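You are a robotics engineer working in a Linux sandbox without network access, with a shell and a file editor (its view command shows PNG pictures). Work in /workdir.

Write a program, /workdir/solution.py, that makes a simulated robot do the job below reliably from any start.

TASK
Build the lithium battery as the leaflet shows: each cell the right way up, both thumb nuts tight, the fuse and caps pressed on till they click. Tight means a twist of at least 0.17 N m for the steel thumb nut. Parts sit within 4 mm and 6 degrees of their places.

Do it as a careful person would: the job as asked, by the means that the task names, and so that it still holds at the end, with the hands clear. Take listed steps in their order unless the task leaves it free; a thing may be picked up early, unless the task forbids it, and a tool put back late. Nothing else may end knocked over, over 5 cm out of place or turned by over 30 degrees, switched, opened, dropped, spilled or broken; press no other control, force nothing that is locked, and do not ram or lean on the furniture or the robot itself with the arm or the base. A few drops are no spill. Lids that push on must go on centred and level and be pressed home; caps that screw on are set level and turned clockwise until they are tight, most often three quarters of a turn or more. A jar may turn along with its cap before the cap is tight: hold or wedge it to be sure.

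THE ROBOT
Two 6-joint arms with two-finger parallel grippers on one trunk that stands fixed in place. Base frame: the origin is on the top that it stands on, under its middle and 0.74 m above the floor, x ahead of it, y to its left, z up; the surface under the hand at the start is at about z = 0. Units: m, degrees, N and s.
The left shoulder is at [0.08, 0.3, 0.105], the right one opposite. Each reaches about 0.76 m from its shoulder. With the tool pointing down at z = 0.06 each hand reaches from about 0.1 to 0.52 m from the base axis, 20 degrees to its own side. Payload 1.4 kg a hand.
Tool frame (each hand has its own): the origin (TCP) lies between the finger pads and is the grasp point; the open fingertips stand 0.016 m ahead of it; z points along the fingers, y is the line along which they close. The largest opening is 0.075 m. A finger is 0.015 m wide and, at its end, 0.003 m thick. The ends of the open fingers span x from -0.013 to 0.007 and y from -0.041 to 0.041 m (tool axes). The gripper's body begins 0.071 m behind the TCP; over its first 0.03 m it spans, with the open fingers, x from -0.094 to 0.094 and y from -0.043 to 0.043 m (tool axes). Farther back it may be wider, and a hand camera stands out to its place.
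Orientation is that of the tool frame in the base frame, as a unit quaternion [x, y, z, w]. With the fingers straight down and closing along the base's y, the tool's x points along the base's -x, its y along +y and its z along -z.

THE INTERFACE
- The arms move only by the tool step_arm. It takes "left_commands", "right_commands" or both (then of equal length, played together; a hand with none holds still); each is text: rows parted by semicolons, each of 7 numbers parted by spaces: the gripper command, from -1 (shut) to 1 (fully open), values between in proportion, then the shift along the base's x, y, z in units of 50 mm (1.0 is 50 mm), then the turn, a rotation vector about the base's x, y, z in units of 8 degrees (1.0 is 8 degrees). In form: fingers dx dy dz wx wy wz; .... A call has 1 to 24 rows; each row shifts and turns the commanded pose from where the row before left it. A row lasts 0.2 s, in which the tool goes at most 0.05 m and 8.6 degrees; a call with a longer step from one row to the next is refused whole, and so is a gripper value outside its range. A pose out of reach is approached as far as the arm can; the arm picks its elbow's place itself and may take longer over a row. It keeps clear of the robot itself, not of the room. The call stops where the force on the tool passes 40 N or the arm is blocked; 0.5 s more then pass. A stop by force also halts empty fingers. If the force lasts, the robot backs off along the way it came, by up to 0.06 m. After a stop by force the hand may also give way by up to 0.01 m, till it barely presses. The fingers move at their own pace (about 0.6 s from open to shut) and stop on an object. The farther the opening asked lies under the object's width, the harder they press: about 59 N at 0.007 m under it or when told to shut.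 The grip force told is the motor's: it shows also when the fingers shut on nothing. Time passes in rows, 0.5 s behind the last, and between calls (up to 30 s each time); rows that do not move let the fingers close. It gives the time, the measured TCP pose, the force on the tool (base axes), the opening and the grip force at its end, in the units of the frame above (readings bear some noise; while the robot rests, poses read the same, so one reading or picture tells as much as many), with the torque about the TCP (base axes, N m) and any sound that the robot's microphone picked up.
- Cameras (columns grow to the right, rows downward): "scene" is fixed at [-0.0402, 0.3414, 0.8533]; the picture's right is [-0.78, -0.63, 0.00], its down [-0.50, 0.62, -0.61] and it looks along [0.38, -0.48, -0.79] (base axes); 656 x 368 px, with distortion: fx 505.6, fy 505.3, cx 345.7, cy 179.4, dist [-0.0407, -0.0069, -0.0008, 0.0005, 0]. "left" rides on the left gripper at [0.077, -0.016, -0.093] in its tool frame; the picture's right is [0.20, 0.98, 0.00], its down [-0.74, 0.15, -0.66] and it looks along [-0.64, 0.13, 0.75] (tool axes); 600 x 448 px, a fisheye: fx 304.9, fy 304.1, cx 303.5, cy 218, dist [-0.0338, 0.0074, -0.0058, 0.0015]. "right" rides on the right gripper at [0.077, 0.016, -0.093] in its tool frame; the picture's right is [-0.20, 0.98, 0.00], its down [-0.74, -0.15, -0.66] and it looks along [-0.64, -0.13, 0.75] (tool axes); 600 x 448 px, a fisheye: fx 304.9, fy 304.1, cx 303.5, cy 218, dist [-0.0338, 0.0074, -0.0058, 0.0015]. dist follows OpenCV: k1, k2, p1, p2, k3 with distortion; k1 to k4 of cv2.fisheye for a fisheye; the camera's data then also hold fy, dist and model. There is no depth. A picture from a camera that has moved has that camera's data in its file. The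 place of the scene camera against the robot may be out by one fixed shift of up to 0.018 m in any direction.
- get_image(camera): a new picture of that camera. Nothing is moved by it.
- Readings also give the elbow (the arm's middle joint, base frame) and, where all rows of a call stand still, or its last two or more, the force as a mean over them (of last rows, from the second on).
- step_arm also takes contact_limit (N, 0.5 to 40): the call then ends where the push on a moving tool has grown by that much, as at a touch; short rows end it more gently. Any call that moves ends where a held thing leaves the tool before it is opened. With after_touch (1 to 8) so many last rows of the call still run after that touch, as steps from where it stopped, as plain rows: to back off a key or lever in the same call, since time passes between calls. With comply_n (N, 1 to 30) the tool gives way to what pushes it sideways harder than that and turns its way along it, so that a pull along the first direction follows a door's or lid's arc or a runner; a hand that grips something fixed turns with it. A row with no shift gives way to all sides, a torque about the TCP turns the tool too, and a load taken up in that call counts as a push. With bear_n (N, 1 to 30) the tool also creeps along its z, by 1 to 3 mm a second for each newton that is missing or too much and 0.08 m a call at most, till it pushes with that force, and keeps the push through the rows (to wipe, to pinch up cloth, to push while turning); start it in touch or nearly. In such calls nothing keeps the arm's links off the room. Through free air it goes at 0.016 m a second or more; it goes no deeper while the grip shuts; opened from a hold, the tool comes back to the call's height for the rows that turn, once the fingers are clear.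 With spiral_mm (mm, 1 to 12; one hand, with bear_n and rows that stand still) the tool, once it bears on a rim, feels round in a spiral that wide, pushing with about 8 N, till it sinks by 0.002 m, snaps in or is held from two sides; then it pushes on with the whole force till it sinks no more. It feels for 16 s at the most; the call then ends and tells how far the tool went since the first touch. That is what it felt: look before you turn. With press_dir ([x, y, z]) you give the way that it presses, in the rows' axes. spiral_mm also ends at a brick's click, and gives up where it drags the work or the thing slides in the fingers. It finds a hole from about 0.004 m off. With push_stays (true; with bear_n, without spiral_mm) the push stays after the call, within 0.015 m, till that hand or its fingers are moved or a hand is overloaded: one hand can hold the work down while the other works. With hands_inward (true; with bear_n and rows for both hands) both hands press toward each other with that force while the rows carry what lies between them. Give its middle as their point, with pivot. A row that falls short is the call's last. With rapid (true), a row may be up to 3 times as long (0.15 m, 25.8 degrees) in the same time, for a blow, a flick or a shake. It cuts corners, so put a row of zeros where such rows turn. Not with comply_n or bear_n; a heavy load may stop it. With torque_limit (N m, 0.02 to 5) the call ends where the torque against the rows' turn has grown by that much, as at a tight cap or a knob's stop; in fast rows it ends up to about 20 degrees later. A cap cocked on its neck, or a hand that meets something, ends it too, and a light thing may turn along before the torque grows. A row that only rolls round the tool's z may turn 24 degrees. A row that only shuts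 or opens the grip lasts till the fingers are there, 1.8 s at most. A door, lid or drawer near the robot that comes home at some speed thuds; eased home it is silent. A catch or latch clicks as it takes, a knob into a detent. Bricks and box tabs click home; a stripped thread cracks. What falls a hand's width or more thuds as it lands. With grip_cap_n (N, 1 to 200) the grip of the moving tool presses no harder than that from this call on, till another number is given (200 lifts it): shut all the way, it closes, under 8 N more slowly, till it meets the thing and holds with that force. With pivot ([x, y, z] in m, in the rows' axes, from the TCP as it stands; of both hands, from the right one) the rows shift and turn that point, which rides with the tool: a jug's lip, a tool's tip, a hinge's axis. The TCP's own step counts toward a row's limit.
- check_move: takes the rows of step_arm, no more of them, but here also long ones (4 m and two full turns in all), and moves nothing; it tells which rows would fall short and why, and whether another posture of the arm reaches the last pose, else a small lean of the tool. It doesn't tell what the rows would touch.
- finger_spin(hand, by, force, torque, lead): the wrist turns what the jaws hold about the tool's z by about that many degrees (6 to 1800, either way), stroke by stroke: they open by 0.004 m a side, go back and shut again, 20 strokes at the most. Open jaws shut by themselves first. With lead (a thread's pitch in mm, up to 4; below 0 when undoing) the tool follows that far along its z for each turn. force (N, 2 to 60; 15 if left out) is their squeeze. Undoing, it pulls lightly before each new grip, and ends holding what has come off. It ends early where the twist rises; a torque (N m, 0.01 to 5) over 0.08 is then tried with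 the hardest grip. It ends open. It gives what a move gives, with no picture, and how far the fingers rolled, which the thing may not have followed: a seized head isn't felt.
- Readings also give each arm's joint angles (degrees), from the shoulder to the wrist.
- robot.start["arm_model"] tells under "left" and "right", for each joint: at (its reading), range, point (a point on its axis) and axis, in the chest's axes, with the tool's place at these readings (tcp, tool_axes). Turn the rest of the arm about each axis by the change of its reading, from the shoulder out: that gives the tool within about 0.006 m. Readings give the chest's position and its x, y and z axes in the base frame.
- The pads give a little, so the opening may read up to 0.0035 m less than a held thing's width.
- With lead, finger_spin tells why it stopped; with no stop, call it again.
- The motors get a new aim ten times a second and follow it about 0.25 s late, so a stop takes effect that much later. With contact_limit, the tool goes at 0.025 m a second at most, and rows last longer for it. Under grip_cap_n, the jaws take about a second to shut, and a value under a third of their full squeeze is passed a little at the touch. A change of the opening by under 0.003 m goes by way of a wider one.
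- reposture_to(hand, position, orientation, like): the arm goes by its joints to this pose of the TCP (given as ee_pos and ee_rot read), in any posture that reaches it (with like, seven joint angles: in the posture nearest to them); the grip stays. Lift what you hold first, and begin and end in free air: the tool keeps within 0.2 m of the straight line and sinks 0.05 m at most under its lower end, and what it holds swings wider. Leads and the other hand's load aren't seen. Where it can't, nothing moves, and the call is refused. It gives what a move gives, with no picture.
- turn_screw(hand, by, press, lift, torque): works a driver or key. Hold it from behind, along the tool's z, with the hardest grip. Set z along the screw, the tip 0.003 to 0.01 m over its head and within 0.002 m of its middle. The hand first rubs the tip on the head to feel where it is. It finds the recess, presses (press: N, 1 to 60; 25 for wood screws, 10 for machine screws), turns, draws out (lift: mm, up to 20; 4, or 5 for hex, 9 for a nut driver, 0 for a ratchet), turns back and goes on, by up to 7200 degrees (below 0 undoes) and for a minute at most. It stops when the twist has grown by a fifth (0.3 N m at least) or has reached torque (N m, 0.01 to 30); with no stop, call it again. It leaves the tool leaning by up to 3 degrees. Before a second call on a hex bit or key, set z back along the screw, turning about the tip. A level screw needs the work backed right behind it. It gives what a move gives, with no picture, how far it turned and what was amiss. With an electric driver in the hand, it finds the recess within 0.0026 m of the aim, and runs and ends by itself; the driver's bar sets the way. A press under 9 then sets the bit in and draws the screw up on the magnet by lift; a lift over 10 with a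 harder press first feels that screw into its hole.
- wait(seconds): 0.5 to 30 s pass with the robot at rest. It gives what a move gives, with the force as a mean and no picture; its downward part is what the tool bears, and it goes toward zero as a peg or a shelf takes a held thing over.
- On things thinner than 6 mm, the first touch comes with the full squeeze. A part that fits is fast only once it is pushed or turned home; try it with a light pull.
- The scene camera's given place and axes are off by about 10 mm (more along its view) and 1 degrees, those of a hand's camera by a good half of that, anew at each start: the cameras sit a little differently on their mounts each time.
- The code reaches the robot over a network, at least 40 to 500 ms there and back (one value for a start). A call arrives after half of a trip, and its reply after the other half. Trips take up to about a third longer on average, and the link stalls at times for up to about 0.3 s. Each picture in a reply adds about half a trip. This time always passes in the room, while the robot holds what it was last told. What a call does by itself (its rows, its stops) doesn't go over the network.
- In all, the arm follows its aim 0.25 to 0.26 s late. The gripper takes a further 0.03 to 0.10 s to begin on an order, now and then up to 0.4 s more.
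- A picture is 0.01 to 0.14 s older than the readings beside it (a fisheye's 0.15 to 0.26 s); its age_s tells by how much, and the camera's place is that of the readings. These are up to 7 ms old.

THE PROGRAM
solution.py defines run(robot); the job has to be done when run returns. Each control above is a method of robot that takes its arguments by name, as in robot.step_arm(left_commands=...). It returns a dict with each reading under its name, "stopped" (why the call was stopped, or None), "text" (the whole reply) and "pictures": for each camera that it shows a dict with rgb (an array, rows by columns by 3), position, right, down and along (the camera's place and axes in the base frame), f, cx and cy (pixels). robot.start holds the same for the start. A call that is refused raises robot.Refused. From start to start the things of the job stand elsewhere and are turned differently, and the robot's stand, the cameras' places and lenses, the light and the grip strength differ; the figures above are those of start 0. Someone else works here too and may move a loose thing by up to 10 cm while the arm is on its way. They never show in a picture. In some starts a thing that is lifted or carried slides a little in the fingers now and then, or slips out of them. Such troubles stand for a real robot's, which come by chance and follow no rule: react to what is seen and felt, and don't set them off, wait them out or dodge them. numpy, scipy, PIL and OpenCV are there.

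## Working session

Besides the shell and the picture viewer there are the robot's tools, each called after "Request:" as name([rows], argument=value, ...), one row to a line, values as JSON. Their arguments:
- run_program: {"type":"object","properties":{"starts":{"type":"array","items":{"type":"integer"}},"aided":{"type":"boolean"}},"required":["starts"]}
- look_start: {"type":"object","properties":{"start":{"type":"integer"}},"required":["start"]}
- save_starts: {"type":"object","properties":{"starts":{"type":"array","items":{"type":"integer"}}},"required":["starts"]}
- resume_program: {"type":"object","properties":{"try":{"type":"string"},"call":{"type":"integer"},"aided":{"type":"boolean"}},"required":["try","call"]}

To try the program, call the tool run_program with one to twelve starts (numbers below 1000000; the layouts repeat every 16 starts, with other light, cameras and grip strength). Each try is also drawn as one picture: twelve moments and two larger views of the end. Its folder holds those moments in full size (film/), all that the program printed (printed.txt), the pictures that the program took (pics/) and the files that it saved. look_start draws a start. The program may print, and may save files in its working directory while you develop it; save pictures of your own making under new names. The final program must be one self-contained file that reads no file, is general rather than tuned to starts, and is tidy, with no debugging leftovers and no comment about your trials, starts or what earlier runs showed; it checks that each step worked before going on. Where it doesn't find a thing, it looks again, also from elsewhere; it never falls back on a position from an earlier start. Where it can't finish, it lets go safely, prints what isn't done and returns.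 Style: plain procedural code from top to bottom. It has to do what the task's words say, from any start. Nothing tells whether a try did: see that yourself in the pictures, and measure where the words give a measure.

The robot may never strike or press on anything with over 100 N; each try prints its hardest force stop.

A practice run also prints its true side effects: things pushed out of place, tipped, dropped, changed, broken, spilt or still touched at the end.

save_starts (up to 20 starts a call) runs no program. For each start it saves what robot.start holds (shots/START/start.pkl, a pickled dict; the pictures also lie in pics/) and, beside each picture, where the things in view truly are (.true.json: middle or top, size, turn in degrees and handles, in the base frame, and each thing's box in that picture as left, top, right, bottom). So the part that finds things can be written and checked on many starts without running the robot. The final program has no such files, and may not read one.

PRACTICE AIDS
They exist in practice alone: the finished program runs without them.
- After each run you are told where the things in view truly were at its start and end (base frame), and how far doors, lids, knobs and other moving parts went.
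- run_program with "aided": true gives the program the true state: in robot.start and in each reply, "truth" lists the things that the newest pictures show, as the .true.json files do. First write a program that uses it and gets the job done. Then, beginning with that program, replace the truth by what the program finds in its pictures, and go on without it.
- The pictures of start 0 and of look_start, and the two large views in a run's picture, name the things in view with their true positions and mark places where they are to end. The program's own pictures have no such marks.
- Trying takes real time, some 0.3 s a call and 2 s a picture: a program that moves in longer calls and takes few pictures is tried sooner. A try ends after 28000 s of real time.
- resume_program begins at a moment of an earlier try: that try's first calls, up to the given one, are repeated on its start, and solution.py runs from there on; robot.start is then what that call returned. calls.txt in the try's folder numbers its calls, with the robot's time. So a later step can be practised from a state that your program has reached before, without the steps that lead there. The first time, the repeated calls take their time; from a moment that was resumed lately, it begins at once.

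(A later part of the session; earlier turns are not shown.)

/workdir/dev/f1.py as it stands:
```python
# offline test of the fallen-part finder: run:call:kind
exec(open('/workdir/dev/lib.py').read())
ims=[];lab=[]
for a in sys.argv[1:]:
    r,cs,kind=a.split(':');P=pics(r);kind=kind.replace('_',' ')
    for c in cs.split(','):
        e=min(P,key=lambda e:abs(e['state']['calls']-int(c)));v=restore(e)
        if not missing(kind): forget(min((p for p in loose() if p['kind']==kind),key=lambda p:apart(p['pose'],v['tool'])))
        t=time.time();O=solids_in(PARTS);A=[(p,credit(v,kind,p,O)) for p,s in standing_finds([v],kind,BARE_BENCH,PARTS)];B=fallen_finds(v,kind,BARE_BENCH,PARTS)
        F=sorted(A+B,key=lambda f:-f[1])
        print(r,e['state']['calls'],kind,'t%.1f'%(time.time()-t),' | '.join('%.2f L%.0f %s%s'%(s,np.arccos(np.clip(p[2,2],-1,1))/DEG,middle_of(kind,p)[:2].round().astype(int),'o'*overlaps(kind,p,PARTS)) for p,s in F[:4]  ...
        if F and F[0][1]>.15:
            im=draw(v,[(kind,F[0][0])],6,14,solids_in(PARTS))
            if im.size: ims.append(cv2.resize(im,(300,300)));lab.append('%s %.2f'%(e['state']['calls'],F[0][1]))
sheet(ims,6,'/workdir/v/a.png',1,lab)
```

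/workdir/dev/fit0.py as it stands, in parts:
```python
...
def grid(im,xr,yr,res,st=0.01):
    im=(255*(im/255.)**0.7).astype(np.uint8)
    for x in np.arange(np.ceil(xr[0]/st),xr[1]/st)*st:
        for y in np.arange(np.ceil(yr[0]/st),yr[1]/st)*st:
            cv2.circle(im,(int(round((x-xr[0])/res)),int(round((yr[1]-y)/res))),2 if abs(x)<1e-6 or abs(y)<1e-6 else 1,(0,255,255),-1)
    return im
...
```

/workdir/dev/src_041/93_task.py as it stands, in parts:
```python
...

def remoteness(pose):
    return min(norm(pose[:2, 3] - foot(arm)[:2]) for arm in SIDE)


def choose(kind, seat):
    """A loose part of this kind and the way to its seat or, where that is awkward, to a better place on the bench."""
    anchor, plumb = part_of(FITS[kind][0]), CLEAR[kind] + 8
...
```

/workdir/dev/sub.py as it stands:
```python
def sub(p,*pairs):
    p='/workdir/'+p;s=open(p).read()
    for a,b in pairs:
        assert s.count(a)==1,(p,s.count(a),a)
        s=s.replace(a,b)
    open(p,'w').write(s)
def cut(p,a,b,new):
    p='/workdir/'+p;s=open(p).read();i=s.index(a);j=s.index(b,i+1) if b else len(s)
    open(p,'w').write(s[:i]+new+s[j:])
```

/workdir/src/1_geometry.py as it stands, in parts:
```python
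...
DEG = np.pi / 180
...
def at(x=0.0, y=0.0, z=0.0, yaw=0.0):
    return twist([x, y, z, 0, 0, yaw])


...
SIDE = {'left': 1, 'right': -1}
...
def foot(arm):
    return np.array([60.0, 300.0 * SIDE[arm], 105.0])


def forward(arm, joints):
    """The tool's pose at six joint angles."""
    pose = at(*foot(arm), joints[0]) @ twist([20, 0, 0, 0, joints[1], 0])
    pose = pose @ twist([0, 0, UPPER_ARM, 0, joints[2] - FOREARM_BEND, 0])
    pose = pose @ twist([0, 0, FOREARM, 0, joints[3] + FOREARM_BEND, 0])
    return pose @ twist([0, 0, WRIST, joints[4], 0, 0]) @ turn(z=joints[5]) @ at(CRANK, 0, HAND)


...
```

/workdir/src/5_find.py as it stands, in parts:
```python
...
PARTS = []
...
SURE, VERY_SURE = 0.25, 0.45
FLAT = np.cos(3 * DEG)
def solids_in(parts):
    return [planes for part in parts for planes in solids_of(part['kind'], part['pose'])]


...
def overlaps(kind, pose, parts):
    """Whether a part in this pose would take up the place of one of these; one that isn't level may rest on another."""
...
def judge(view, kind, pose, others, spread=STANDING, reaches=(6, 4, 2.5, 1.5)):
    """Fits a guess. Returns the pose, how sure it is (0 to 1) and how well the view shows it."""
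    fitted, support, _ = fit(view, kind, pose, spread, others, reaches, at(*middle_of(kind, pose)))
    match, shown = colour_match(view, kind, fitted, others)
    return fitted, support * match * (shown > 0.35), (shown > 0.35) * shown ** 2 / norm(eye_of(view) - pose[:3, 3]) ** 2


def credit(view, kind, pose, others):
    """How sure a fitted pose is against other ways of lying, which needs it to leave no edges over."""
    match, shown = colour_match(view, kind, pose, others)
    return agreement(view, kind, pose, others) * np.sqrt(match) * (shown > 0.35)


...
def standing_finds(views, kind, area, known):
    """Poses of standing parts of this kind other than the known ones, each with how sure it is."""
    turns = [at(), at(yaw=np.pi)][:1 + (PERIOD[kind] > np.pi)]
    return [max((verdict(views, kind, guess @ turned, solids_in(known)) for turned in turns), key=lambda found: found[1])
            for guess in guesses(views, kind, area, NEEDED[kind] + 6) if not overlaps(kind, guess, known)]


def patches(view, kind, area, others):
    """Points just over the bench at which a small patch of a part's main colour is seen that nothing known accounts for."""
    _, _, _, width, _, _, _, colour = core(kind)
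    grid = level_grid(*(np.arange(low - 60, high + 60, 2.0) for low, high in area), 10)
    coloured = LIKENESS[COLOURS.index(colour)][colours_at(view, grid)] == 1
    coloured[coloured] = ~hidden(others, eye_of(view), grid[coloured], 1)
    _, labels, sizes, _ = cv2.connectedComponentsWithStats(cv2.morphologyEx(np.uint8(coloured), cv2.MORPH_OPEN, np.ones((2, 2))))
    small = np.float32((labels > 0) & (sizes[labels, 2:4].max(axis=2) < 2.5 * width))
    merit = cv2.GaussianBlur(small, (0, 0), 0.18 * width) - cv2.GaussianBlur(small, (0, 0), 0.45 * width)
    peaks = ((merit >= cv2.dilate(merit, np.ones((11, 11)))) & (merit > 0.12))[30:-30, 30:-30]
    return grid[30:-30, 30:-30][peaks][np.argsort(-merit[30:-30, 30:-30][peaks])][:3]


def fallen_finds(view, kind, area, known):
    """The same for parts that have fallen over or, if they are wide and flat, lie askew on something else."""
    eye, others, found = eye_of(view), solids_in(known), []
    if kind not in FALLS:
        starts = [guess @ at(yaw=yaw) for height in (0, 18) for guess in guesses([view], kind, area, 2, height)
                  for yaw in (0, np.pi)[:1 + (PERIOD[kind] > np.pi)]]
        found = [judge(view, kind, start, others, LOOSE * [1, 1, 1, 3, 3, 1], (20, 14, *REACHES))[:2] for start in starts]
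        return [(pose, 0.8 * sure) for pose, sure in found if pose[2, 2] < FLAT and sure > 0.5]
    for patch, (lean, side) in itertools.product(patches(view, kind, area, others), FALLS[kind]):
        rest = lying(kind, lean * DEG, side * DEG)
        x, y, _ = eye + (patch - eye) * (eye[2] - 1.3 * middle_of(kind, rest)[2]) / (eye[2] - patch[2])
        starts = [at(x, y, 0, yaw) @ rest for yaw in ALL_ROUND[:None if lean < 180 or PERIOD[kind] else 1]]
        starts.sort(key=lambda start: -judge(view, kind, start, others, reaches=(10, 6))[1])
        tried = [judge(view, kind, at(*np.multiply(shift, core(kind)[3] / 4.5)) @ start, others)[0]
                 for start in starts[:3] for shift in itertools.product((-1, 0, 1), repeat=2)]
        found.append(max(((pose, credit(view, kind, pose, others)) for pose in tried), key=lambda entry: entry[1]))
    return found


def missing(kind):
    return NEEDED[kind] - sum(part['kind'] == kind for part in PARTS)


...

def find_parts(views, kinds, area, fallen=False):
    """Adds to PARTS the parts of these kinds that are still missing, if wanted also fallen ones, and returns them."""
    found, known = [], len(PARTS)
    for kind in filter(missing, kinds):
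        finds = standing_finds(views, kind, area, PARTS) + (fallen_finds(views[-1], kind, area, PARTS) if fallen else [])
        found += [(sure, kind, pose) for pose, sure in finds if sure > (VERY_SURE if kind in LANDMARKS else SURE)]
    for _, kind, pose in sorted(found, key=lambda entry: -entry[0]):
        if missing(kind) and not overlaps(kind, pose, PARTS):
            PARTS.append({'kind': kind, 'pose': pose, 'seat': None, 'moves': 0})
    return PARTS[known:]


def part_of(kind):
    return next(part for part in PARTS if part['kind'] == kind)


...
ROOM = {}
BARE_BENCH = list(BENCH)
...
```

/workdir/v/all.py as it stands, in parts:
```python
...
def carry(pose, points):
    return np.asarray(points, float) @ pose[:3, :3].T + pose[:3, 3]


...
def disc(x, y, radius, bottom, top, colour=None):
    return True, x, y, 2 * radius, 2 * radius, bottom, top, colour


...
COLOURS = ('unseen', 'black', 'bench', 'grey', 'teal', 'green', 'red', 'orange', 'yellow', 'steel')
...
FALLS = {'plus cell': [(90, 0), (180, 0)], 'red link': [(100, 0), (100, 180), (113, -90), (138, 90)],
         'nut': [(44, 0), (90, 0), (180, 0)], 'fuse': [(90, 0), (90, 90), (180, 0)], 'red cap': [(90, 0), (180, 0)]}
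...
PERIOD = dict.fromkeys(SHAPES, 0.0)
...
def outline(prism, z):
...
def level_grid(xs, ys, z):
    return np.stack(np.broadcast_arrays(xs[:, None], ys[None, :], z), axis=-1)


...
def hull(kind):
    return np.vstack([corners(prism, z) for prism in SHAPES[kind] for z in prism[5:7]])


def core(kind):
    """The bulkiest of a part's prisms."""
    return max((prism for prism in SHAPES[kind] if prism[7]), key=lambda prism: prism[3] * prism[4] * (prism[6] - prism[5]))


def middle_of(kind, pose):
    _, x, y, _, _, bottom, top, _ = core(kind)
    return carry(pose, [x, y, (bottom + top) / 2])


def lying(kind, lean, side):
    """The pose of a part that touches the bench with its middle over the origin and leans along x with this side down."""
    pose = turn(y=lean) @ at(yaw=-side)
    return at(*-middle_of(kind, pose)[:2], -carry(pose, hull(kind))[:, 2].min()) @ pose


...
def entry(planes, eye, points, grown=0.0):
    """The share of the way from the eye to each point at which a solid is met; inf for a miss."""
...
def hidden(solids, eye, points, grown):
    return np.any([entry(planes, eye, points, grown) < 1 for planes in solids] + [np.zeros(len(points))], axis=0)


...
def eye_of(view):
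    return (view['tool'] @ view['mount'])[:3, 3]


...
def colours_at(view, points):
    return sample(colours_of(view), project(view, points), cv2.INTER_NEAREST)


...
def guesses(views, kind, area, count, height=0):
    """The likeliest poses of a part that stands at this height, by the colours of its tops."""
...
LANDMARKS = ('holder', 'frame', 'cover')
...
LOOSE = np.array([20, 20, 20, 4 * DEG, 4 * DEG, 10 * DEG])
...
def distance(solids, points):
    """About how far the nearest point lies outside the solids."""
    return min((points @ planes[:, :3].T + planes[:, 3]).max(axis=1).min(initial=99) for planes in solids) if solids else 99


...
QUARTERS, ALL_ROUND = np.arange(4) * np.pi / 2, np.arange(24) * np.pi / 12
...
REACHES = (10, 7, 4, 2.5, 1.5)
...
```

```bash
cd /workdir; export OMP_NUM_THREADS=1; cat > /tmp/e6.py <<'EOF'
exec(open('/workdir/dev/sub.py').read())
cut('src/5_find.py','def fallen_finds(','def missing(','''def askew_finds(view, kind, area, others):
    """Poses of a wide, flat part that may rest on something else."""
    starts = [guess @ at(yaw=yaw) for height in (0, 18) for guess in guesses([view], kind, area, 2, height)
              for yaw in (0, np.pi)[:1 + (PERIOD[kind] > np.pi)]]
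    fits = [judge(view, kind, start, others, LOOSE * [1, 1, 1, 3, 3, 1], (20, 14, *REACHES)) for start in starts]
    return [pose for pose, sure, _ in fits if pose[2, 2] < FLAT and sure > VERY_SURE]


def fallen_finds(view, kind, area, others):
    """Poses of a part that has fallen over: for each patch of its colour, the best fit of each way of lying."""
    eye, found = eye_of(view), []
    shifts = [at(*np.multiply(shift, core(kind)[3] / 4.5)) for shift in itertools.product((-1, 0, 1), repeat=2)]
    for patch, (lean, side) in itertools.product(patches(view, kind, area, others), FALLS[kind]):
        rest = at(5 * (lean == 180)) @ lying(kind, lean * DEG, side * DEG)
        x, y, _ = eye + (patch - eye) * (eye[2] - 1.3 * middle_of(kind, rest)[2]) / (eye[2] - patch[2])
        rough = [judge(view, kind, at(x, y, 0, yaw) @ rest, others, reaches=(10, 6)) for yaw in ALL_ROUND]
        rough.sort(key=lambda entry: -entry[1])
        fine = [judge(view, kind, shift @ entry[0], others)[0] for entry in rough[:3] for shift in shifts]
        found.append(max(fine, key=lambda pose: credit(view, kind, pose, others)))
    return found


def finds_after_fall(view, kind, area):
    """Poses of a part that may lie in any way, each with how sure it is; one that stands is given the benefit of doubt."""
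    others = solids_in(PARTS)
    poses = [pose for pose, sure in standing_finds([view], kind, area, PARTS) if sure > least_sure(kind)]
    poses += [pose for pose in (fallen_finds if kind in FALLS else askew_finds)(view, kind, area, others)
              if distance(ROOM.values(), middle_of(kind, pose)[None]) > 12 and remoteness(pose) > 110]
    found = [(pose, credit(view, kind, pose, others) + 0.05 * (pose[2, 2] > FLAT)) for pose in poses]
    return [(pose, sure) for pose, sure in found if sure > 0.35]


def least_sure(kind):
    return VERY_SURE if kind in LANDMARKS else SURE


''')
cut('src/5_find.py','def find_parts(','def part_of(','''def adopt(finds):
    """Adds to PARTS the surest of these finds, listed by kind, as far as such parts are missing. Returns the new parts."""
    known = len(PARTS)
    for _, kind, pose in sorted(((sure, kind, pose) for kind in finds for pose, sure in finds[kind]), key=lambda entry: -entry[0]):
        if missing(kind) and not overlaps(kind, pose, PARTS):
            PARTS.append({'kind': kind, 'pose': pose, 'seat': None, 'moves': 0})
    return PARTS[known:]


def find_parts(views, kinds, area):
    adopt({kind: [(pose, sure) for pose, sure in standing_finds(views, kind, area, PARTS) if sure > SURE] for kind in kinds})


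''')
sub('src/5_find.py',("    grid = level_grid(*(np.arange(low - 60, high + 60, 2.0) for low, high in area), 10)\n","    grid = level_grid(*(np.arange(low - 40, high + 40, 2.0) for low, high in area), 10)\n"),
("""    peaks = ((merit >= cv2.dilate(merit, np.ones((11, 11)))) & (merit > 0.12))[30:-30, 30:-30]
    return grid[30:-30, 30:-30][peaks][np.argsort(-merit[30:-30, 30:-30][peaks])][:3]
""","""    peaks = (merit >= cv2.dilate(merit, np.ones((11, 11)))) & (merit > 0.12)
    peaks[peaks] = ~hidden(ROOM.values(), eye_of(view), grid[peaks], 4)
    return grid[peaks][np.argsort(-merit[peaks])][:3]
"""))
sub('src/93_task.py',('''def remoteness(pose):
    return min(norm(pose[:2, 3] - foot(arm)[:2]) for arm in SIDE)


''',''))
sub('src/1_geometry.py',('''def forward(arm''','''def remoteness(pose):
    """How far a pose is from the nearer arm."""
    return min(norm(pose[:2, 3] - foot(arm)[:2]) for arm in SIDE)


def forward(arm'''))
s=open('/workdir/dev/f1.py').read()
i=s.index("t=time.time();");j=s.index("        F=sorted")
s=s[:i]+"t=time.time();A=finds_after_fall(v,kind,BARE_BENCH);B=[]\n"+s[j:]
open('/workdir/dev/f1.py','w').write(s)
EOF
python3 /tmp/e6.py; python3 dev/f1.py 041_start79:400,402:red_link 041_start79:584,586,589,592,594,597,603,605,607,610,612,614,617:nut 041_start85:740,744,778,780,785,787,789:nut 041_start83:104:plus_cell 039_start67:209:plus_cell 039_start71:139,142:plus_cell
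```

```text
041_start79 400 red link t7.9 0.53 L102 [ 213 -103] | 0.43 L109 [ 209 -104] | 0.37 L102 [ 212 -103]
041_start79 402 red link t7.4 0.51 L101 [ 212 -102] | 0.38 L112 [ 209 -103]
041_start79 584 nut t3.6 0.55 L90 [412 -38] | 0.50 L180 [415 -38] | 0.49 L0 [ 516 -645] | 0.48 L44 [412 -38]
041_start79 586 nut t4.9 0.55 L180 [412 -42] | 0.53 L90 [411 -38] | 0.47 L0 [  61 -660] | 0.43 L0 [  74 -657]
041_start79 589 nut t5.3 0.51 L90 [407 -40] | 0.50 L180 [411 -38] | 0.48 L44 [408 -40] | 0.46 L90 [263 -28]
041_start79 592 nut t5.1 0.61 L90 [413 -38] | 0.48 L180 [415 -39] | 0.45 L44 [413 -38] | 0.43 L0 [411 -38]
041_start79 594 nut t0.3 0.47 L0 [ 220 -663] | 0.39 L0 [ 532 -216]
041_start79 597 nut t3.7 0.60 L89 [414 -36] | 0.53 L180 [417 -32] | 0.50 L44 [415 -35] | 0.46 L0 [412 -35]
041_start79 603 nut t1.9 0.62 L90 [ 606 -687] | 0.62 L44 [ 611 -687] | 0.44 L0 [ 532 -487] | 0.38 L0 [ 532 -220]
041_start79 605 nut t3.5 0.66 L44 [ 446 -684] | 0.53 L0 [ 532 -440] | 0.51 L90 [ 444 -687] | 0.50 L0 [ 533 -484]
041_start79 607 nut t2.0 0.48 L0 [ 132 -675] | 0.39 L0 [ 162 -665] | 0.39 L0 [ 532 -209]
041_start79 610 nut t5.4 0.47 L0 [282  33] | 0.45 L0 [223  33] | 0.41 L0 [241  32] | 0.39 L90 [ 219 -126]
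041_start79 612 nut t3.8 0.52 L180 [413 -38] | 0.51 L91 [410 -35] | 0.47 L0 [411 -36] | 0.45 L0 [357  46]
041_start79 614 nut t3.9 0.59 L44 [409 -37] | 0.57 L180 [417 -34] | 0.52 L90 [410 -38] | 0.46 L0 [ 534 -645]
041_start79 617 nut t5.6 0.63 L90 [411 -38] | 0.58 L44 [411 -38] | 0.58 L180 [416 -39] | 0.56 L44 [ 612 -666]
041_start85 740 nut t4.2 0.77 L180 [ 209 -225] | 0.71 L0 [ 209 -223] | 0.52 L44 [ 210 -224] | 0.48 L90 [ 209 -225]
041_start85 744 nut t4.0 0.73 L0 [ 172 -134] | 0.55 L179 [ 173 -134] | 0.45 L0 [ 306 -539] | 0.44 L90 [ 173 -135]
041_start85 778 nut t3.9 0.68 L180 [ 211 -225] | 0.52 L44 [ 211 -223] | 0.50 L0 [ 211 -226] | 0.48 L90 [ 212 -225]
041_start85 780 nut t3.9 0.53 L180 [ 212 -225] | 0.37 L90 [ 213 -224]
041_start85 785 nut t5.7 0.73 L180 [ 211 -224] | 0.54 L44 [ 212 -222] | 0.53 L44 [572 136] | 0.50 L90 [564 132]
041_start85 787 nut t3.7 0.69 L180 [ 212 -224] | 0.42 L0 [ 212 -229] | 0.41 L44 [ 211 -230] | 0.39 L90 [ 211 -229]
041_start85 789 nut t3.9 0.60 L180 [ 213 -224] | 0.39 L44 [ 212 -233]
041_start83 104 plus cell t3.2 0.60 L90 [519  66] | 0.59 L0 [378 186]
039_start67 209 plus cell t1.8 0.48 L90 [ 161 -116]
039_start71 139 plus cell t4.8 0.67 L0 [265 -37] | 0.64 L90 [415  19] | 0.45 L90 [322  98]
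039_start71 142 plus cell t1.9 0.64 L91 [415  18]
```

```bash
cd /workdir; export OMP_NUM_THREADS=1; cat > /tmp/e7.py <<'EOF'
exec(open('/workdir/dev/sub.py').read())
sub('src/5_find.py',
("""    poses += [pose for pose in (fallen_finds if kind in FALLS else askew_finds)(view, kind, area, others)
              if distance(ROOM.values(), middle_of(kind, pose)[None]) > 12 and remoteness(pose) > 110]
    found = [(pose, credit(view, kind, pose, others) + 0.05 * (pose[2, 2] > FLAT)) for pose in poses]
""","""    poses += (fallen_finds if kind in FALLS else askew_finds)(view, kind, area, others)
    found = [(pose, credit(view, kind, pose, others) + 0.05 * (pose[2, 2] > FLAT)) for pose in poses
             if kind not in FALLS or in_the_open(view, kind, pose, others)]
"""),
('''def finds_after_fall(''','''def in_the_open(view, kind, pose, others):
    """Whether a find has bare bench about it, as a mark on the wall or the leaflet has not."""
    middle = middle_of(kind, pose)
    ring = outline(disc(*middle[:2], norm(carry(pose, hull(kind)) - middle, axis=1).max() + 10, 0, 0), middle[2])[:, :3]
    seen = colours_at(view, ring)[0][~hidden(others, eye_of(view), ring, 2)]
    bare = (seen == COLOURS.index('bench')).sum() >= 0.7 * (seen > 0).sum()
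    return bare and distance(ROOM.values(), middle[None]) > 16 and remoteness(pose) > 105


def finds_after_fall('''))
EOF
python3 /tmp/e7.py; python3 dev/f1.py 041_start79:400,402:red_link 041_start79:584,586,589,592,594,597,603,605,607,610,612,614,617:nut 041_start85:740,744,785,789:nut 041_start83:104:plus_cell 039_start67:209:plus_cell 039_start71:139,142:plus_cell
```

```text
041_start79 400 red link t8.3 0.53 L102 [ 213 -103] | 0.43 L109 [ 209 -104] | 0.37 L102 [ 212 -103]
041_start79 402 red link t8.0 0.51 L101 [ 212 -102] | 0.38 L112 [ 209 -103]
041_start79 584 nut t3.8 0.55 L90 [412 -38] | 0.50 L180 [415 -38] | 0.48 L44 [412 -38] | 0.45 L0 [409 -39]
041_start79 586 nut t5.0 0.55 L180 [412 -42] | 0.53 L90 [411 -38] | 0.42 L44 [408 -41] | 0.39 L180 [ 219 -120]
041_start79 589 nut t5.5 0.51 L90 [407 -40] | 0.50 L180 [411 -38] | 0.48 L44 [408 -40] | 0.46 L90 [263 -28]
041_start79 592 nut t5.4 0.61 L90 [413 -38] | 0.48 L180 [415 -39] | 0.45 L44 [413 -38] | 0.43 L0 [411 -38]
041_start79 594 nut t0.3 
041_start79 597 nut t3.7 0.60 L89 [414 -36] | 0.53 L180 [417 -32] | 0.50 L44 [415 -35] | 0.46 L0 [412 -35]
041_start79 603 nut t1.9 
041_start79 605 nut t3.6 0.51 L90 [ 444 -687] | 0.40 L180 [ 436 -676]
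041_start79 607 nut t2.1 
041_start79 610 nut t5.5 0.39 L90 [ 219 -126]
041_start79 612 nut t3.8 0.52 L180 [413 -38] | 0.51 L91 [410 -35] | 0.47 L0 [411 -36] | 0.43 L44 [405 -42]
041_start79 614 nut t3.7 0.59 L44 [409 -37] | 0.57 L180 [417 -34] | 0.52 L90 [410 -38] | 0.37 L180 [ 208 -126]
041_start79 617 nut t5.6 0.63 L90 [411 -38] | 0.58 L44 [411 -38] | 0.58 L180 [416 -39] | 0.54 L0 [411 -38]
041_start85 740 nut t4.0 0.77 L180 [ 209 -225] | 0.71 L0 [ 209 -223] | 0.52 L44 [ 210 -224] | 0.48 L90 [ 209 -225]
041_start85 744 nut t3.8 0.73 L0 [ 172 -134] | 0.55 L179 [ 173 -134] | 0.44 L90 [ 173 -135] | 0.40 L44 [ 179 -136]
041_start85 785 nut t5.5 0.73 L180 [ 211 -224] | 0.54 L44 [ 212 -222] | 0.50 L90 [564 132] | 0.43 L90 [ 211 -223]
041_start85 789 nut t3.9 0.60 L180 [ 213 -224] | 0.39 L44 [ 212 -233]
041_start83 104 plus cell t3.1 0.60 L90 [519  66]
039_start67 209 plus cell t1.7 0.48 L90 [ 161 -116]
039_start71 139 plus cell t4.8 0.67 L0 [265 -37] | 0.64 L90 [415  19] | 0.45 L90 [322  98]
039_start71 142 plus cell t1.8 0.64 L91 [415  18]
```

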